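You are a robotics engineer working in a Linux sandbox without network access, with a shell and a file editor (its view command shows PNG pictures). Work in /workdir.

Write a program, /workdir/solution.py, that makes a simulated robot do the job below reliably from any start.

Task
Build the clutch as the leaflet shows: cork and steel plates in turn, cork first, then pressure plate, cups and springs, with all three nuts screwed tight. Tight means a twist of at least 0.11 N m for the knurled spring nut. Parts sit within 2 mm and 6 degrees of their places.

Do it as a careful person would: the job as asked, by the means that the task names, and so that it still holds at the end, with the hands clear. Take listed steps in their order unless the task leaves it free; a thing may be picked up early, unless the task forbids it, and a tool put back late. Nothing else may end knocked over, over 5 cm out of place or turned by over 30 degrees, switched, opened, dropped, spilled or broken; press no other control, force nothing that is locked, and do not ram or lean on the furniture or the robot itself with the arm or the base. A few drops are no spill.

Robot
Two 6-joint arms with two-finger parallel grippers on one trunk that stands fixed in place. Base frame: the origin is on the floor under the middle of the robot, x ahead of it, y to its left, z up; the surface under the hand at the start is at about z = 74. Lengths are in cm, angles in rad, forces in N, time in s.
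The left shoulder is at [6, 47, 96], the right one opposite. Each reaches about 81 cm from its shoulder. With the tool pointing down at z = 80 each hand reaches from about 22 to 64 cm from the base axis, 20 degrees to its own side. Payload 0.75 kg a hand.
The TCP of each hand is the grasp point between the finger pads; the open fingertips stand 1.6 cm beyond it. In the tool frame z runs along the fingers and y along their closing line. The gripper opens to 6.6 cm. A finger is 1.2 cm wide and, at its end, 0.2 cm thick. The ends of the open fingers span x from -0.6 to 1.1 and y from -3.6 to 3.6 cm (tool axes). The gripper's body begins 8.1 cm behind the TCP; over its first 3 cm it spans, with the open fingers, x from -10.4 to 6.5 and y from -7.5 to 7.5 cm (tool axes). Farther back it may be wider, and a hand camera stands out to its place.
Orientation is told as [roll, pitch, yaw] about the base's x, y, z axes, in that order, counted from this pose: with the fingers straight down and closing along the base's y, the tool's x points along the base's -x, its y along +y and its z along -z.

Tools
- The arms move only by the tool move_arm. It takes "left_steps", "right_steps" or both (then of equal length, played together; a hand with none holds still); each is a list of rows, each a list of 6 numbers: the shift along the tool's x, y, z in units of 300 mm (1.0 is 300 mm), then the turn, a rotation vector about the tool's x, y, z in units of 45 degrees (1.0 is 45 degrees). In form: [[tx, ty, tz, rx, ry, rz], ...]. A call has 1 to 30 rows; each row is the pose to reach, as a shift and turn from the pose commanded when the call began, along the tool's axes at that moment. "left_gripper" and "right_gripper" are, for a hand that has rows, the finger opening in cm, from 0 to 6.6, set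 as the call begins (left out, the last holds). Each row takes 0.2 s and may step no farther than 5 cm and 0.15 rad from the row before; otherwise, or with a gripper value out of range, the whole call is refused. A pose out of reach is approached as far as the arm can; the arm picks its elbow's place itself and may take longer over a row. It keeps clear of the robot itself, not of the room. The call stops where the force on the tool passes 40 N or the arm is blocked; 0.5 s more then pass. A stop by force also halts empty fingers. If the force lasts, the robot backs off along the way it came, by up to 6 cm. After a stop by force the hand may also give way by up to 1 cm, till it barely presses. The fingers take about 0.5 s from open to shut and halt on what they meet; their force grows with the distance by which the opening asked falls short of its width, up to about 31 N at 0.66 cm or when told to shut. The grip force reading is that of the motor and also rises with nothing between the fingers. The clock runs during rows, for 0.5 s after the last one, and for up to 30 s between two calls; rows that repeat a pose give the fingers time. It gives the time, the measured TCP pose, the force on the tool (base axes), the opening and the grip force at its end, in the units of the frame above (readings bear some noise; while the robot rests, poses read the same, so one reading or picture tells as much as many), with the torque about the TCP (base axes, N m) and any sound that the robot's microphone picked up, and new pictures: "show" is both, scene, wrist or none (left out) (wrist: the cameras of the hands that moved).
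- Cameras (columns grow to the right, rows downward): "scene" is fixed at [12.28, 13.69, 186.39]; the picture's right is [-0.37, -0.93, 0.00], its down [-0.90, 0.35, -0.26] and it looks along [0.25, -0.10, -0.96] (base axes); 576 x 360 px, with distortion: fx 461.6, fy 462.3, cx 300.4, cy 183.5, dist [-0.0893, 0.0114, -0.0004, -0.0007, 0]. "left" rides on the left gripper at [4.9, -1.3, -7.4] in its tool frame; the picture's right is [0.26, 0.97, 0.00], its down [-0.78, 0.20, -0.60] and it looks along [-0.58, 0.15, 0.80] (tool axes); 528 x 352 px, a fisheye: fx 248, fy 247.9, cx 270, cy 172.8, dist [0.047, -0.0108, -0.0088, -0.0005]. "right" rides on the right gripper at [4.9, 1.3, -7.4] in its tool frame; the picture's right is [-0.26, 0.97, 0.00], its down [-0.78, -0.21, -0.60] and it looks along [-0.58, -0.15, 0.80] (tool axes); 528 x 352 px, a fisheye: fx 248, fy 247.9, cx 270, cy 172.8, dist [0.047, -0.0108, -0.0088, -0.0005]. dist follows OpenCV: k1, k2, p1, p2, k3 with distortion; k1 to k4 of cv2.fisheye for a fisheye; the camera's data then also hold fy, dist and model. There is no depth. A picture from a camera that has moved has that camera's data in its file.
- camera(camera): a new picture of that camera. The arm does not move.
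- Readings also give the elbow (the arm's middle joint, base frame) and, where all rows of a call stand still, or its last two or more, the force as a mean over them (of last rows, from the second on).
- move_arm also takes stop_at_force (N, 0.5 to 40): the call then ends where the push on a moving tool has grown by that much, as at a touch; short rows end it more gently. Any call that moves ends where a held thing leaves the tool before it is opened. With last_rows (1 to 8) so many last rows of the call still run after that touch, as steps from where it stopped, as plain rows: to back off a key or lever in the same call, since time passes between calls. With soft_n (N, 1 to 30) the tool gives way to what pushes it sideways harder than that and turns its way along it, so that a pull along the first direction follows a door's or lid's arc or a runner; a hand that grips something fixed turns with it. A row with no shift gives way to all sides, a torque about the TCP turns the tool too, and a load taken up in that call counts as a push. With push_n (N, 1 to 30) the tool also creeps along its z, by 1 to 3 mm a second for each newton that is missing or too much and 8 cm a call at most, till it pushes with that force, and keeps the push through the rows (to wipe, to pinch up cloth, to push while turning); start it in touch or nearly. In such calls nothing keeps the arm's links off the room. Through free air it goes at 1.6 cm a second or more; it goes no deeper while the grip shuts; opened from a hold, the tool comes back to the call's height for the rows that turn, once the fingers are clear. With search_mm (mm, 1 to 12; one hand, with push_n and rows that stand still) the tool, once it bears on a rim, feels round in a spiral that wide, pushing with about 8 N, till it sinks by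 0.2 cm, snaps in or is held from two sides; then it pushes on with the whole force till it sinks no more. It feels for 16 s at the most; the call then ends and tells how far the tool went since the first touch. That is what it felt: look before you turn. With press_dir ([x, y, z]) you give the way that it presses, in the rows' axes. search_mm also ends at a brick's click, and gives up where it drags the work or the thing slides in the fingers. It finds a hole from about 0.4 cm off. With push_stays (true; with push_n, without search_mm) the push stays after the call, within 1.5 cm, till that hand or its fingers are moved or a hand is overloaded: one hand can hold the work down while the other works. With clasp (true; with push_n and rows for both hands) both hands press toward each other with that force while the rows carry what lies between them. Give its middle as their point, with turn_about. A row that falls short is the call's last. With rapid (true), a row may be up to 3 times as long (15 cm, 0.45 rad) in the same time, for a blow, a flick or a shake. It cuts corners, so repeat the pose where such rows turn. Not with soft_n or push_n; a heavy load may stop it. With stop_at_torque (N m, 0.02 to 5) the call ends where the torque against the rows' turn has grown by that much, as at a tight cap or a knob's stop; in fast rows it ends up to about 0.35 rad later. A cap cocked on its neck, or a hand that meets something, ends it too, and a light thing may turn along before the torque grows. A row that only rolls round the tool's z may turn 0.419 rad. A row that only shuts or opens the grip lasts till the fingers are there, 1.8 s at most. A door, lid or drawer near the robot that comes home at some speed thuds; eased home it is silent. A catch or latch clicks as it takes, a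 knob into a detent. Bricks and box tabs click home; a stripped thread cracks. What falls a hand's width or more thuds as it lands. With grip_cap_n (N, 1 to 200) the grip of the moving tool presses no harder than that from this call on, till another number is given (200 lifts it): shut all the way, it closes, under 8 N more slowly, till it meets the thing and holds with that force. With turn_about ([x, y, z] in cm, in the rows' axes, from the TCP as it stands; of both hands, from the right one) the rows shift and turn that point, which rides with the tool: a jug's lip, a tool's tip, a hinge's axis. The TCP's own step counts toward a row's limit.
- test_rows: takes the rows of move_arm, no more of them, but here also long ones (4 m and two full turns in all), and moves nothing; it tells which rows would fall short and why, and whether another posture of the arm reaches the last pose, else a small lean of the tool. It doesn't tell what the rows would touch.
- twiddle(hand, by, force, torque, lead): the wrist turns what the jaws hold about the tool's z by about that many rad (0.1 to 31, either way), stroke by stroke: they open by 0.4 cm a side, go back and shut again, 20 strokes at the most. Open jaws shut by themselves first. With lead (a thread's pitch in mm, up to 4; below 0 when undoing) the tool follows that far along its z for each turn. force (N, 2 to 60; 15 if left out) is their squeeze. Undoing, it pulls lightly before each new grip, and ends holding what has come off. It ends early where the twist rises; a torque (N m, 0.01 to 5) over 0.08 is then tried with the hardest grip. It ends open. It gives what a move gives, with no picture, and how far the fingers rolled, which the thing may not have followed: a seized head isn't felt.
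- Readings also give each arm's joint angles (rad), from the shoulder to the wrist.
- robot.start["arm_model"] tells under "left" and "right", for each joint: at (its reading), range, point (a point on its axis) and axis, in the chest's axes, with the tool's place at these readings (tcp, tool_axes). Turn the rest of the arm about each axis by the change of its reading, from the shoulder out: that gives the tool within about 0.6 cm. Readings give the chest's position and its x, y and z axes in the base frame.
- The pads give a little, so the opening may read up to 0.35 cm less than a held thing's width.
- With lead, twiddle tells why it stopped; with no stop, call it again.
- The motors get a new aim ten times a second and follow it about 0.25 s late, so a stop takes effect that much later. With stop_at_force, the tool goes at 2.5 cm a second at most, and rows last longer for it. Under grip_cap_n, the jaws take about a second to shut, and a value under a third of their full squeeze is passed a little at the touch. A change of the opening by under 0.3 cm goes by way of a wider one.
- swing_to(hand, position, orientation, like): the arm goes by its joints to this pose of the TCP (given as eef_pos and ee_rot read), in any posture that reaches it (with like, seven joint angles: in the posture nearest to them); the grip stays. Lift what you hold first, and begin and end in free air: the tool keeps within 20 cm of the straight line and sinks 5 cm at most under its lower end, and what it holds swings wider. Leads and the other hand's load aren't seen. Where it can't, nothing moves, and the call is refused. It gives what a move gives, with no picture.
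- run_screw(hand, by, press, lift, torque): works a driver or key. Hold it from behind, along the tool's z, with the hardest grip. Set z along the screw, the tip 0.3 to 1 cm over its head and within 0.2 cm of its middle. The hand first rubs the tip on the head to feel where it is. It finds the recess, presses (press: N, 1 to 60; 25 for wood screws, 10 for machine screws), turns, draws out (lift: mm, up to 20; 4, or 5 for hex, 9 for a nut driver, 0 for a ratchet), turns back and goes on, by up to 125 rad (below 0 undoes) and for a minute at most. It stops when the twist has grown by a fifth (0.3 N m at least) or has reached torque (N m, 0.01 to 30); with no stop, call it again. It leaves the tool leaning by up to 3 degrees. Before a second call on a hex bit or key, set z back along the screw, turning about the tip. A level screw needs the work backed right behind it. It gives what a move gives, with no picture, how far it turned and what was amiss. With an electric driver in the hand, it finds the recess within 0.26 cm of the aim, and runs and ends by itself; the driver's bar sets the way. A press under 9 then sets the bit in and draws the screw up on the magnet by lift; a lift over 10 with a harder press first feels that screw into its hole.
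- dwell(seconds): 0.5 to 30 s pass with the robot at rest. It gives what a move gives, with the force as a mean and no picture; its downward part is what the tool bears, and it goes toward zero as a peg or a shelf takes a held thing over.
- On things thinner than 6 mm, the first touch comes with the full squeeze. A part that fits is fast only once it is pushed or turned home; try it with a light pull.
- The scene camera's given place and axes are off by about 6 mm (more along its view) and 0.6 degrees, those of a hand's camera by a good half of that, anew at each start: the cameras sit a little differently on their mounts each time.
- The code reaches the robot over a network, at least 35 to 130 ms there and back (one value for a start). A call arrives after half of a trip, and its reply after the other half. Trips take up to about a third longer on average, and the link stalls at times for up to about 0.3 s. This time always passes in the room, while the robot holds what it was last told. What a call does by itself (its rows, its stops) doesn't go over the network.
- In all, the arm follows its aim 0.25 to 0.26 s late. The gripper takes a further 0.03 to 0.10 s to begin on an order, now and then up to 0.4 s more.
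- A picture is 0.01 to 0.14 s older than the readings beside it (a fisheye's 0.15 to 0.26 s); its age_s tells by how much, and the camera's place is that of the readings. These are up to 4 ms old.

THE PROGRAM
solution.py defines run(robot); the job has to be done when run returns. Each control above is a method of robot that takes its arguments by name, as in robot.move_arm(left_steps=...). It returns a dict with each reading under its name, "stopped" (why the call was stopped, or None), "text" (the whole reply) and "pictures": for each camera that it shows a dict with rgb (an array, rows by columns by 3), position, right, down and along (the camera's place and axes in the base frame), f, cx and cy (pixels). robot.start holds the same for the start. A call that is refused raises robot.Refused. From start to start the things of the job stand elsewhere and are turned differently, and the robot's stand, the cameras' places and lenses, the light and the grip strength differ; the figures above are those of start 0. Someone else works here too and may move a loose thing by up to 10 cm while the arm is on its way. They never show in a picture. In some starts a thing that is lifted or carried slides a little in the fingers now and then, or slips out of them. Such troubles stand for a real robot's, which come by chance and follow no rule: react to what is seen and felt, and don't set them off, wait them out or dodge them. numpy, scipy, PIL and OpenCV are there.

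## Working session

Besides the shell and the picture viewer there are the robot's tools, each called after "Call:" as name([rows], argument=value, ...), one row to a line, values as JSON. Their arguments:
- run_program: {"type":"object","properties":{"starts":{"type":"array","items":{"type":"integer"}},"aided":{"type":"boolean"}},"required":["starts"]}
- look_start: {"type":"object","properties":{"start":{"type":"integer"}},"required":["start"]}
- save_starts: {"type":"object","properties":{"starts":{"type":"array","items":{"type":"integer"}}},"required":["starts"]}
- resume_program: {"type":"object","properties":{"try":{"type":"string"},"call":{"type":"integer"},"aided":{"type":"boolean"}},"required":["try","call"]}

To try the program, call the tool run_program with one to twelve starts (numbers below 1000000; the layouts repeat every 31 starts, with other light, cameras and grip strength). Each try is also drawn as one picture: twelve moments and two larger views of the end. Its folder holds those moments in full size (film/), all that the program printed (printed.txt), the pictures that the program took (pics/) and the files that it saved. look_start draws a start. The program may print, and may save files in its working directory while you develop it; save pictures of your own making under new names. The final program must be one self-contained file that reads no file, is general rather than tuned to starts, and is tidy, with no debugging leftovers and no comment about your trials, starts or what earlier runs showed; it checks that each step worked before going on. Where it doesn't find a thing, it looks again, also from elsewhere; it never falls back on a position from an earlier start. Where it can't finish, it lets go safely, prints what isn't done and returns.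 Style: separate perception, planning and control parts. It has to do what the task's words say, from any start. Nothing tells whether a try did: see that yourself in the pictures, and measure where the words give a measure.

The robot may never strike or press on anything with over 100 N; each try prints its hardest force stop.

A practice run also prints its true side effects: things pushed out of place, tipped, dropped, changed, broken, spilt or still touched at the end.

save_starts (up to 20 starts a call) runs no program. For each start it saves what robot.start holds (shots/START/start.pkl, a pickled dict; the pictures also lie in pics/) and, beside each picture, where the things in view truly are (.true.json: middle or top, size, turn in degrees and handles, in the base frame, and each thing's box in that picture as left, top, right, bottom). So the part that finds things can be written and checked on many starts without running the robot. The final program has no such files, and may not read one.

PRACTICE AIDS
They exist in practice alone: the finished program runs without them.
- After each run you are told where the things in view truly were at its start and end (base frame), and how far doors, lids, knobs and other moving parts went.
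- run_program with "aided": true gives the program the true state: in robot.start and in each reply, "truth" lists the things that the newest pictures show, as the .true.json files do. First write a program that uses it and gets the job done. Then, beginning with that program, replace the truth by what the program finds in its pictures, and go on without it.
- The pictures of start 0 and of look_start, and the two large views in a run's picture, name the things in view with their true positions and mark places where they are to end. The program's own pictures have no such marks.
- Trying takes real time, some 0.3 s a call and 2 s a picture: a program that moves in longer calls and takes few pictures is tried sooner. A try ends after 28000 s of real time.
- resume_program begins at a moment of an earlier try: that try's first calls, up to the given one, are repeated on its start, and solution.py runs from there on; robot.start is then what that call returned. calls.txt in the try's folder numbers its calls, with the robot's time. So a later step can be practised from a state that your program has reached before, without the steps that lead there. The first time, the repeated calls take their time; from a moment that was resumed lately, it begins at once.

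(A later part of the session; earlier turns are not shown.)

View /workdir/v/a.png

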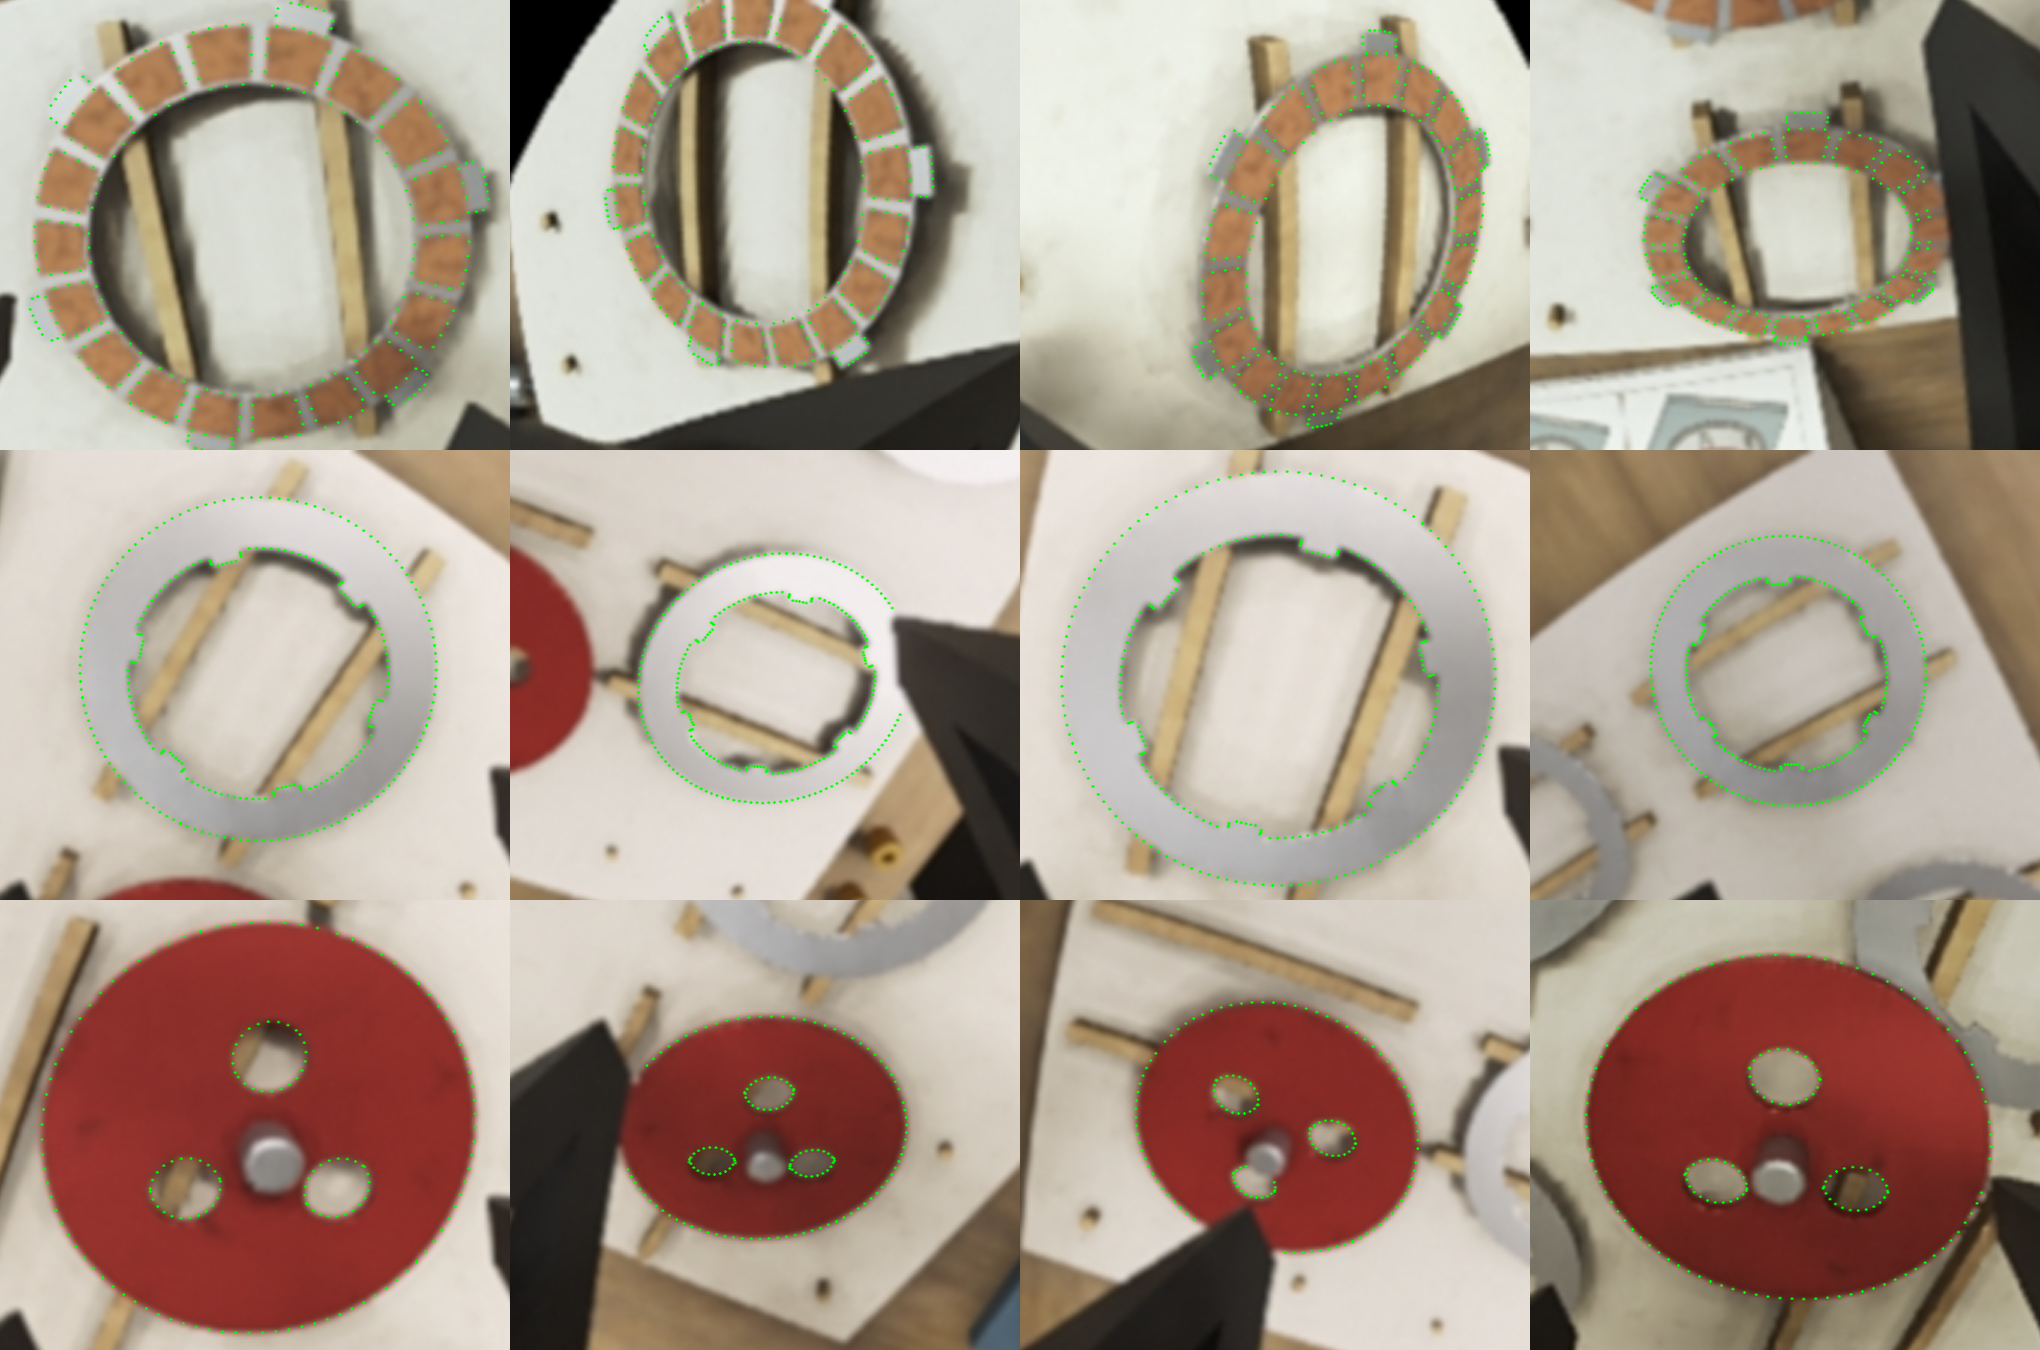

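View /workdir/v/b.png

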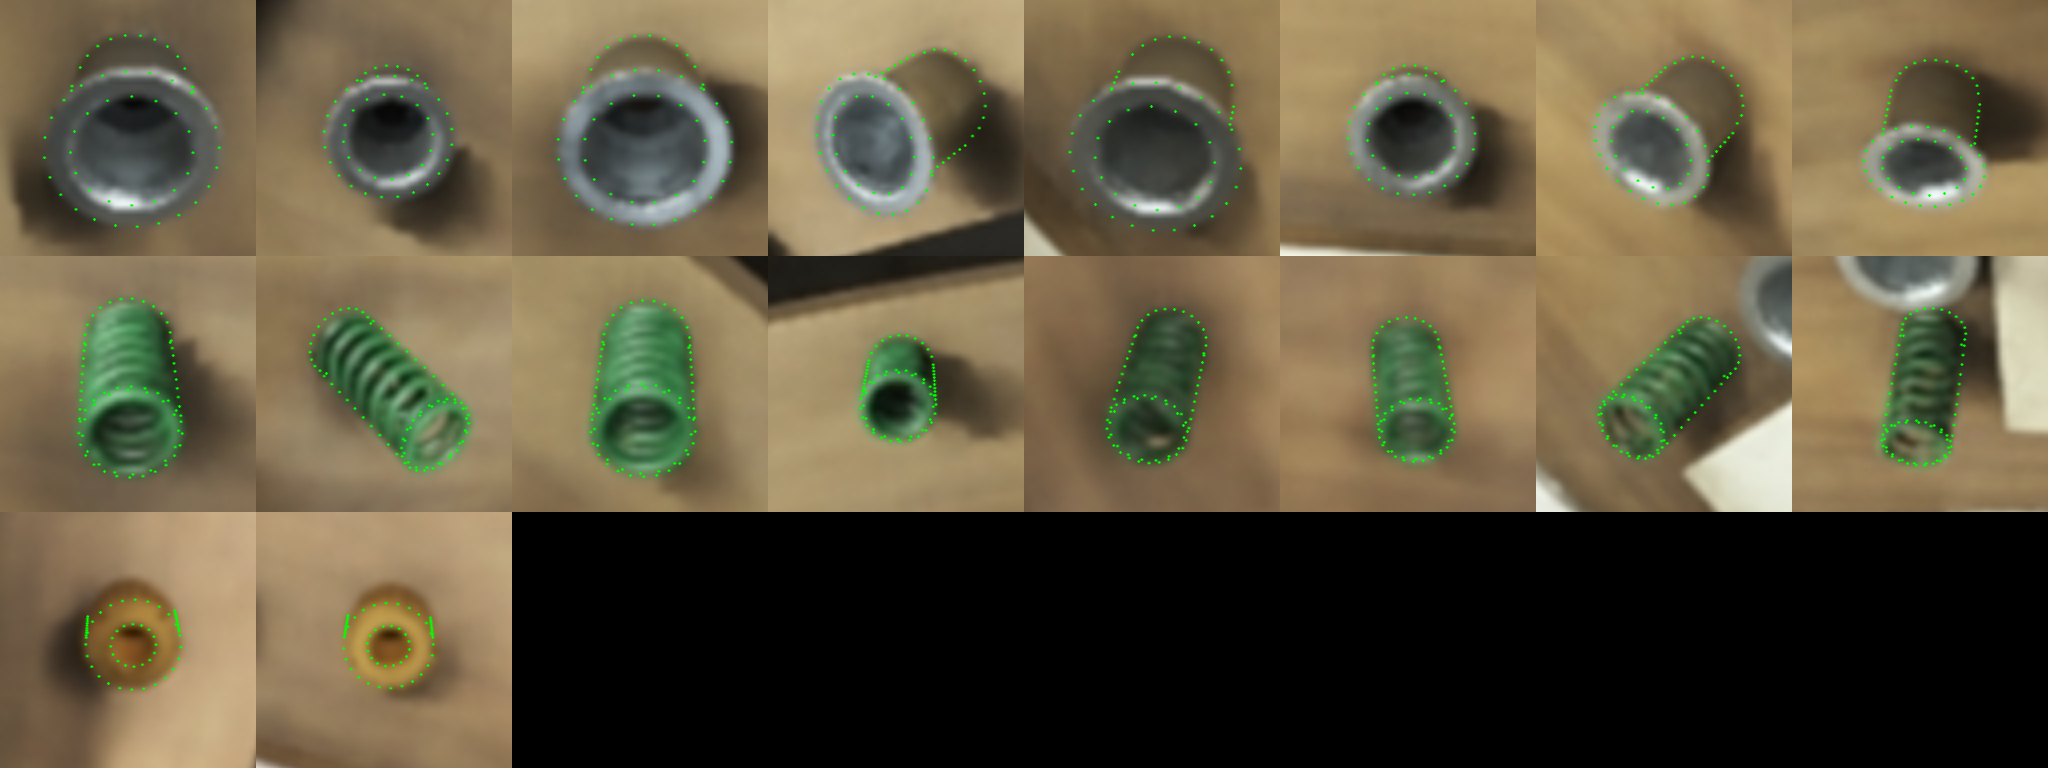

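```bash
cd /workdir; ls; wc -l src/*.py dev/*.py exp/*.py
```

```text
__pycache__
build.sh
dev
exp
pics
runs
shots
solution.py
src
start0
v
  183 src/a_geometry.py
  331 src/b_shapes.py
  281 src/c_vision.py
  150 src/d_calibration.py
   94 src/h_space.py
  100 src/k_arm.py
   76 dev/base.py
   17 dev/f1.py
   20 dev/g1.py
   34 dev/g2.py
   21 dev/g3.py
   33 dev/g4.py
   16 dev/g5.py
   31 dev/g6.py
   19 dev/g7.py
   20 dev/h1.py
   35 dev/h2.py
   20 dev/harness.py
   18 dev/kin.py
   72 dev/lib.py
   11 dev/mont.py
    7 dev/t1.py
   16 dev/t10.py
   31 dev/t11.py
   14 dev/t2.py
   17 dev/t3.py
   23 dev/t4.py
    9 dev/t5.py
   16 dev/t6.py
   13 dev/t7.py
    7 dev/t8.py
    9 dev/t9.py
   11 dev/tr.py
   55 exp/e1.py
   23 exp/e2.py
   18 exp/e3.py
 1851 total
```

```bash
cd /workdir; cat src/a_geometry.py src/b_shapes.py
```

```text
import itertools
from collections import namedtuple

import cv2
import numpy as np
from scipy.spatial.transform import Rotation

cv2.setNumThreads(1)

TABLE = 74.0
UP = np.array([0.0, 0.0, 1.0])
DOWNWARD = np.diag([-1.0, 1.0, -1.0])
DEG = np.pi / 180
SIDES = {"left": 1, "right": -1}


class Setback(Exception):
    """A step did not work out."""


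# --------------------------------------------------------------------------
# Geometry: poses are 4 x 4 matrices, lengths are in cm
# --------------------------------------------------------------------------

def turn(vector):
    return cv2.Rodrigues(np.asarray(vector, float))[0]


def turn_vector(rotation):
    return Rotation.from_matrix(rotation).as_rotvec()


def rot_x(angle):
    c, s = np.cos(angle), np.sin(angle)
    return np.array([[1, 0, 0], [0, c, -s], [0, s, c]])


def rot_y(angle):
    c, s = np.cos(angle), np.sin(angle)
    return np.array([[c, 0, s], [0, 1, 0], [-s, 0, c]])


def rot_z(angle):
    c, s = np.cos(angle), np.sin(angle)
    return np.array([[c, -s, 0], [s, c, 0], [0, 0, 1]])


def pose(rotation=None, place=(0, 0, 0)):
    matrix = np.eye(4)
    if rotation is not None:
        matrix[:3, :3] = rotation
    matrix[:3, 3] = place
    return matrix


def flat_pose(x, y, z, yaw=0.0):
    return pose(rot_z(yaw), (x, y, z))


def inverse(matrix):
    return pose(matrix[:3, :3].T, -matrix[:3, :3].T @ matrix[:3, 3])


def apply(matrix, points):
    return np.asarray(points) @ matrix[:3, :3].T + matrix[:3, 3]


def step_pose(step):
    """The pose of a shift and a rotation vector."""
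    return pose(turn(step[3:]), step[:3])


def step_between(start, end):
    """Shift and rotation vector from one pose to another, in the first one's axes."""
    change = inverse(start) @ end
    return np.r_[change[:3, 3], turn_vector(change[:3, :3])]


def blend(start, end, share):
    return start @ step_pose(share * step_between(start, end))


def shifted(matrix, shift):
    return pose(matrix[:3, :3], matrix[:3, 3] + shift)


def raised(matrix, height):
    return shifted(matrix, height * UP)


def yaw_of(matrix):
    return np.arctan2(matrix[1, 0] - matrix[0, 1], matrix[0, 0] + matrix[1, 1])


def lean_of(matrix):
    """Angle between a pose's z axis and the vertical."""
    return np.arccos(np.clip(matrix[2, 2], -1, 1))


def wrap(angle, period=2 * np.pi):
    return (angle + period / 2) % period - period / 2


def unit(vector):
    return vector / (np.linalg.norm(vector, axis=-1, keepdims=True) + 1e-12)


def apart(a, b):
    """Horizontal distance between two poses."""
    return np.hypot(*(a[:2, 3] - b[:2, 3]))


def heading(angle):
    return np.array([np.cos(angle), np.sin(angle), 0.0])


def box_distance(points, low, high):
    """Signed distance from points to an axis-aligned box."""
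    excess = np.maximum(np.asarray(low) - points, points - np.asarray(high))
    return np.linalg.norm(np.maximum(excess, 0), axis=-1) + np.minimum(excess.max(-1), 0)


def cylinder_distance(points, radius, low, high):
    """Signed distance from points to a cylinder about the z axis."""
    across = np.hypot(points[..., 0], points[..., 1]) - radius
    along = np.maximum(low - points[..., 2], points[..., 2] - high)
    outside = np.hypot(np.maximum(across, 0), np.maximum(along, 0))
    return outside + np.minimum(np.maximum(across, along), 0)


class Linkage:
    """Kinematics of one arm.

    Its joints are heading, shoulder (from upright), elbow (from straight),
    forearm roll, wrist pitch and wrist roll.
    """

    def __init__(self, model, chest):
        points = np.array(model["point"])
        self.shoulder = points[1] + chest
        self.upper = np.linalg.norm(points[3] - points[1])
        self.fore = np.linalg.norm(points[5] - points[3])
        self.hand = np.linalg.norm(model["tcp"] - points[5])

    def forward(self, q):
        upper = rot_z(q[0]) @ rot_y(q[1])
        fore = upper @ rot_y(q[2])
        hand = fore @ rot_z(q[3]) @ rot_y(q[4]) @ rot_z(q[5])
        reach = self.upper * upper[:, 2] + self.fore * fore[:, 2] + self.hand * hand[:, 2]
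        return pose(hand, self.shoulder + reach)

    def axes(self, q):
        """The direction of each joint's axis and a point on it."""
        turns, frame = [], np.eye(3)
        for angle, about in zip(q, (rot_z, rot_y, rot_y, rot_z, rot_y, rot_z)):
            frame = frame @ about(angle)
            turns.append(frame)
        elbow = self.shoulder + self.upper * turns[1][:, 2]
        wrist = elbow + self.fore * turns[2][:, 2]
        return (np.array([frame[:, k] for frame, k in zip(turns, (2, 1, 1, 2, 1, 2))]),
                np.array([self.shoulder, self.shoulder, elbow, wrist, wrist, wrist]))

    def joints(self, tool, least_elbow=0.0):
        """The joints for a pose, or for the nearest one that leaves the elbow so much bent."""
        wrist = tool[:3, 3] - self.hand * tool[:3, 2] - self.shoulder
        cosine = (wrist @ wrist - self.upper ** 2 - self.fore ** 2) / (2 * self.upper * self.fore)
        elbow = np.arccos(np.clip(cosine, -1, np.cos(least_elbow)))
        shoulder = np.arctan2(np.hypot(wrist[0], wrist[1]), wrist[2]) - np.arctan2(
            self.fore * np.sin(elbow), self.upper + self.fore * np.cos(elbow))
        bearing = np.arctan2(wrist[1], wrist[0])
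        hand = (rot_z(bearing) @ rot_y(shoulder + elbow)).T @ tool[:3, :3]
        return np.array([bearing, shoulder, elbow, np.arctan2(hand[1, 2], hand[0, 2]),
                         np.arccos(np.clip(hand[2, 2], -1, 1)),
                         np.arctan2(hand[2, 1], -hand[2, 0])])

    def levers(self, q):
        """How far the hand lies out from the shoulder, the elbow and the wrist, in arm lengths."""
        hand = 0.4 * self.hand * (np.sin(q[1] + q[2]) * np.cos(q[4])
                                  + np.cos(q[1] + q[2]) * np.sin(q[4]) * np.cos(q[3]))
        fore = hand + self.fore * np.sin(q[1] + q[2])
        return np.array([fore + self.upper * np.sin(q[1]), fore, hand]) / (self.upper + self.fore)


# --------------------------------------------------------------------------
# Perception: the shapes of things, as the edges that an eye sees of them
#
# edges(eye) gives points, tangents and whether each is in sight, all in the
# thing's own frame.
# --------------------------------------------------------------------------

def arc(radius, height, count, start=0.0, end=2 * np.pi, centre=(0, 0)):
    angle = start + (np.arange(count) + 0.5) / count * (end - start)
    cos, sin, zero = np.cos(angle), np.sin(angle), np.zeros(count)
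    return (np.c_[centre[0] + radius * cos, centre[1] + radius * sin, zero + height],
            np.c_[-sin, cos, zero])


def line(start, end, count):
    start, end = np.array(start, float), np.array(end, float)
    share = (np.arange(count)[:, None] + 0.5) / count
    return start + share * (end - start), np.tile(unit(end - start), (count, 1))


def joined(pieces):
    return tuple(np.concatenate(column) for column in zip(*pieces))


def repeated(pieces, count, first=0.0):
    """Edges copied evenly round the z axis."""
    points, tangents = joined(pieces)
    turns = [rot_z(first + 2 * np.pi * k / count).T for k in range(count)]
    return joined([(points @ r, tangents @ r) for r in turns])


def rectangle(low, high, height, count):
    corners = [(low[0], low[1]), (high[0], low[1]), (high[0], high[1]), (low[0], high[1])]
    return joined([line((*corners[k - 1], height), (*corners[k], height), count) for k in range(4)])


def flanks(eye, radius, low, high, count, centre=(0, 0)):
    """The two outline edges of an upright cylinder."""
    offset = eye[:2] - np.asarray(centre)
    spread = np.arccos(min(radius / (np.hypot(*offset) + 1e-9), 1.0))
    bearing = np.arctan2(offset[1], offset[0])
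    feet = [centre + radius * heading(bearing + side * spread)[:2] for side in (-1, 1)]
    return joined([line((*foot, low), (*foot, high), count) for foot in feet])


def sight_at(points, eye, height):
    """Where the lines of sight from points to the eye pass a height."""
    share = (height - points[:, 2]) / (eye[2] - points[:, 2])
    return points + share[:, None] * (eye - points)


def everything(edges):
    return (*edges, np.ones(len(edges[0]), bool))


class Fingertips:
    """The outlines of the two fingertips, in the tool's frame."""

    far, near, end, thick = -0.15, 0.8, 1.6, 0.27
    far_slope, near_slope, toe_in, back_slope = 0.36, 0.207, 0.1, 0.415

    def __init__(self, gap):
        self.gap = gap

    def corners(self, side, rise):
        """Far and near corners of the pad, then of the back, at a height over the tip."""
        pad = self.gap / 2 + self.toe_in * rise
        back = self.gap / 2 + min(self.thick + self.back_slope * rise, 2.5)
        return np.array([(x, side * y, self.end - rise) for y in (pad, back) for x in (
            self.far - self.far_slope * rise, self.near + self.near_slope * rise)])

    def edges(self, eye):
        pieces = []
        for side in (-1, 1):
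            tip, upper = self.corners(side, 0), self.corners(side, 2.5)
            pieces += [line(tip[0], tip[1], 10), line(tip[0], upper[0], 14), line(tip[3], upper[3], 14)]
        return everything(joined(pieces))

    def hulls(self):
        """Convex pieces that enclose the fingers."""
        for side in (-1, 1):
            yield np.r_[self.corners(side, 0), self.corners(side, 5.4)]
            yield np.r_[self.corners(side, 4), self.corners(side, 8.5)]
            yield np.array([(x, side * (self.gap / 2 + y), z) for y in (0.4, 2.45) for x, z in (
                (1.8, -3.8), (2.65, -4.6), (2.95, -5.2), (2.9, -5.9), (2.2, -7.5), (0, -7.5))])


class Tray:
    """A white board with four pairs of rails; its frame lies on the table amid the rails."""

    name, size = "tray", 24.0
    half_depth, inner, outer, top, peg_top = 13.55, 19.65, 13.45, 1.4, 2.3
    rail_top, rail_half_length, rail_half_width, rail_spacing = 2.3, 5.5, 0.3, 2.2
    slot_x, slot_y = 6.8, 6.9

    def __init__(self, side):
        self.side = side

    def bounds(self):
        ends = sorted((self.side * self.outer, -self.side * self.inner))
        return np.array([-self.half_depth, ends[0]]), np.array([self.half_depth, ends[1]])

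    def slots(self):
        return np.array([(x * self.slot_x, y * self.slot_y) for x in (-1, 1) for y in (-1, 1)])

    def rails(self):
        return np.array([slot + (0, side * self.rail_spacing) for slot in self.slots() for side in (-1, 1)])

    def pegs(self):
        return np.array([(x, -16.8 * self.side) for x in np.linspace(-10.4, 10.4, 4 + self.side)])

    def distance(self, points):
        low, high = self.bounds()
        rail = np.array([self.rail_half_length, self.rail_half_width, self.rail_top])
        rails = box_distance(points[:, None] - np.c_[self.rails(), np.zeros(8)], -rail, rail)
        pegs = cylinder_distance(points[:, None] - np.c_[self.pegs(), np.zeros(4 + self.side)], 0.25, 0, self.peg_top)
        return np.c_[box_distance(points, (*low, 0), (*high, self.top)), rails, pegs].min(axis=1)

    def outline(self):
        rails = [line((x - 3, y, 0), (x + 3, y, 0), 8) for x, y in self.rails()]
        return joined([rectangle(*self.bounds(), 0, 50)] + rails)

    def edges(self, eye):
        pieces = [rectangle(*self.bounds(), self.top, 50)]
        for x, y in self.rails():
            for side in (-1, 1):
                edge = y + side * self.rail_half_width
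                pieces.append(line((x - 2.4, edge, self.rail_top), (x + 2.4, edge, self.rail_top), 5))
        return everything(joined(pieces))


class Leaflet:
    """A board that leans back on a stand; its frame lies amid its lower edge, with x to the back."""

    name, size = "leaflet", 38.0
    half_width, length, lean, foot = 21.0, 29.7, 30 * DEG, 0.7

    def board(self):
        return pose(rot_y(self.lean), (0, 0, self.foot))

    def corners(self):
        return apply(self.board(), [(0, side * self.half_width, rise) for side, rise in (
            (-1, 0), (1, 0), (1, self.length), (-1, self.length))])

    def edges(self, eye):
        corners = self.corners()
        return everything(joined([line(corners[k - 1], corners[k], 40) for k in range(4)]))

    def distance(self, points):
        return box_distance(apply(inverse(self.board()), points),
                            (0, -self.half_width, -10), (25, self.half_width, self.length))


class Plate:
    """What the plates share; a plate's frame lies on its top."""

    size = 5.7

    def outline(self):
        return joined([arc(self.inner, 0, 60), arc(self.outer, 0, 80)])

    def distance(self, points):
        return np.maximum(cylinder_distance(points, self.outer, -self.thick, 0),
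                          self.inner - np.hypot(points[:, 0], points[:, 1]))


class CorkPlate(Plate):
    """A ring with six outer tabs and eighteen cork pads."""

    name, symmetry = "cork plate", 6
    inner, outer, thick = 3.75, 5.08, 0.35
    tab_end, tab_half_width = 5.55, 0.57
    pad_inner, pad_outer, pad_half_angle = 3.82, 5.06, 8 * DEG

    def edges(self, eye):
        half, inside, outside = self.pad_half_angle, self.pad_inner, self.pad_outer
        pad = [arc(outside, 0, 4, -half, half), arc(inside, 0, 3, -half, half)]
        pad += [line((inside + 0.1) * heading(a), (outside - 0.1) * heading(a), 3) for a in (-half, half)]
        width, level = self.tab_half_width, -0.08
        tab = [arc(self.tab_end, level, 5, -0.08, 0.08)]
        tab += [line((outside + 0.1, y, level), (self.tab_end - 0.1, y, level), 2) for y in (-width, width)]
        return everything(joined([repeated(pad, 18), repeated(tab, 6)]))


class SteelPlate(Plate):
    """A ring with six inner teeth."""

    name, symmetry = "steel plate", 6
    inner, outer, thick = 3.68, 4.95, 0.2
    tooth_end, tooth_half_width = 3.38, 0.42

    def edges(self, eye):
        width = self.tooth_half_width
        sector = [arc(self.inner, 0, 14, 0.16, np.pi / 3 - 0.16), arc(self.tooth_end, 0, 5, -0.09, 0.09),
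                  arc(self.outer, 0, 22, 0, np.pi / 3)]
        sector += [line((self.tooth_end + 0.05, y, 0), (self.inner - 0.08, y, 0), 3) for y in (-width, width)]
        return everything(repeated(sector, 6))


class PressurePlate(Plate):
    """A red disc with three holes and a knob."""

    name, symmetry = "pressure plate", 3
    outer, thick = 5.1, 0.4
    hole, hole_circle, knob, knob_top = 0.83, 2.11, 0.6, 1.2

    def outline(self):
        return arc(self.outer, 0, 90)

    def distance(self, points):
        return np.minimum(cylinder_distance(points, self.outer, -self.thick, 0),
                          cylinder_distance(points, self.knob, 0, self.knob_top))

    def edges(self, eye):
        holes = repeated([arc(self.hole, 0, 24, centre=(self.hole_circle, 0))], 3)
        points, tangents = joined([arc(self.outer, 0, 90), holes])
        rim = np.arange(len(points)) < 90
        outward = np.c_[tangents[:, 1], -tangents[:, 0]] * np.where(rim, 1, -1)[:, None]
        side_shows = np.sum(outward * (eye - points)[:, :2], axis=1) > 0
        points[side_shows, 2] = -self.thick
        seen = np.ones(len(points), bool)
        for height in (0.4, 0.8, self.knob_top):
            seen &= np.hypot(*sight_at(points, eye, height)[:, :2].T) > self.knob + 0.1
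        return points, tangents, seen


class Basket:
    """The slotted basket with hub and studs on its blue base; its frame lies on the table."""

    name, symmetry, size = "clutch basket", 1, 12.0
    base_x, base_y, base_top = 7.6, 6.8, 1.5
    gear, floor = 6.4, 4.0
    wall_inner, wall_outer, wall_top, wall_shoulder = 5.21, 5.6, 6.73, 6.6
    slot_half_width, slot_mouth = 0.66, 0.95
    hub_inner, hub_outer, hub_top, hub_ribs = 3.03, 3.3, 5.95, 3.62
    stud, stud_circle, stud_top, first_stud = 0.25, 2.11, 8.6, np.pi / 2

    def studs(self):
        return np.array([self.stud_circle * heading(self.first_stud + k * 2 * np.pi / 3)[:2] for k in range(3)])

    def outline(self):
        return joined([arc(self.wall_outer, 0, 60), arc(self.wall_inner, 0, 40)])

    def distance(self, points):
        return np.minimum.reduce([
            box_distance(points, (-self.base_x, -self.base_y, 0), (self.base_x, self.base_y, self.base_top)),
            cylinder_distance(points, self.gear + 0.2, 0, self.floor),
            cylinder_distance(points, self.wall_outer, 0, self.wall_top),
            cylinder_distance(points, self.stud_circle + 0.8, 0, self.stud_top + 0.5)])

    def stud_edges(self, eye, lowest):
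        pieces = []
        for centre in self.studs():
            pieces += [flanks(eye, self.stud, lowest, self.stud_top - 0.2, 8, centre),
                       arc(self.stud, self.stud_top, 8, centre=centre)]
        return joined(pieces)

    def wall_edges(self):
        mouth, half = self.slot_mouth / self.wall_outer + 0.02, self.slot_half_width
        sector = [arc(self.wall_outer, self.wall_top, 20, mouth, np.pi / 3 - mouth),
                  arc(self.wall_inner, self.wall_shoulder, 8, mouth, np.pi / 3 - mouth)]
        for radius, y in itertools.product((self.wall_inner, self.wall_outer), (-half, half)):
            x = np.sqrt(radius ** 2 - y ** 2)
            sector.append(line((x, y, self.floor + 0.1), (x, y, self.wall_shoulder - 0.1), 6))
        return repeated(sector, 6)

    def solid(self, points):
        radius, height = np.hypot(points[..., 0], points[..., 1]), points[..., 2]
        across = np.abs(radius * np.sin(wrap(np.arctan2(points[..., 1], points[..., 0]), np.pi / 3)))
        top = np.interp(radius, (self.wall_inner, self.wall_outer), (self.wall_shoulder, self.wall_top))
        wall = ((radius > self.wall_inner + 0.02) & (radius < self.wall_outer - 0.02)
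                & (height < top - 0.02) & (across > self.slot_half_width + 0.02))
        hub = (radius > self.hub_inner + 0.02) & (radius < self.hub_outer - 0.02) & (height < self.hub_top - 0.02)
        return wall | hub | ((radius < self.gear) & (height < self.floor - 0.1))

    def in_sight(self, points, eye):
        sight = (eye - points) / np.maximum(eye[2] - points[:, 2:], 1.0)
        rises = np.linspace(0.2, 2.25, 22) ** 2
        return ~self.solid(points[:, None] + rises[None, :, None] * sight[:, None]).any(axis=1)

    def edges(self, eye):
        points, tangents = joined([
            rectangle((-self.base_x, -self.base_y), (self.base_x, self.base_y), self.base_top, 24),
            self.wall_edges(), self.stud_edges(eye, 6.0),
            arc(self.hub_inner, self.hub_top, 60), arc(self.hub_outer, self.hub_top, 60)])
        return points, tangents, self.in_sight(points, eye)


class Sleeve:
    """What cups, springs and nuts share: a round body with a bore; its frame lies at its middle."""

    size, symmetry = 1.8, 0

    @property
    def rim(self):
        return self.radius

    def edges(self, eye):
        half = self.length / 2
        near = np.sign(eye[2]) * half
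        bearing = np.arctan2(eye[1], eye[0])
        front = self.rim if near > 0 else self.radius - self.bevel
        back = self.radius - self.bevel if near > 0 else self.rim
        points, tangents = joined([
            arc(front, near, 24), arc(self.bore if near > 0 else self.lower_bore, near, 16),
            arc(back, -near, 24, bearing - np.pi, bearing + np.pi), flanks(eye, self.radius, -half + 0.15, half - 0.15, 10)])
        seen = np.ones(len(points), bool)
        for height, radius in ((near, front), (0.5 * near, self.radius), (-0.6 * near, self.radius)):
            behind = (height - points[:, 2]) * near > 0.05
            seen &= ~behind | (np.hypot(*sight_at(points, eye, height)[:, :2].T) > radius - 0.02)
        return points, tangents, seen

    def distance(self, points):
        return cylinder_distance(points, self.rim, -self.length / 2, self.length / 2)


class Cup(Sleeve):
    name = "spring cup"
    radius, rim, length, bore, lower_bore, bevel = 0.8, 1.05, 2.0, 0.72, 0.35, 0.05


class Spring(Sleeve):
    name = "spring"
    radius, length, bore, lower_bore, bevel = 0.65, 3.0, 0.48, 0.48, 0.0


class Nut(Sleeve):
    name = "nut"
    radius, length, bore, lower_bore, bevel = 0.75, 1.6, 0.3, 0.3, 0.1
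```

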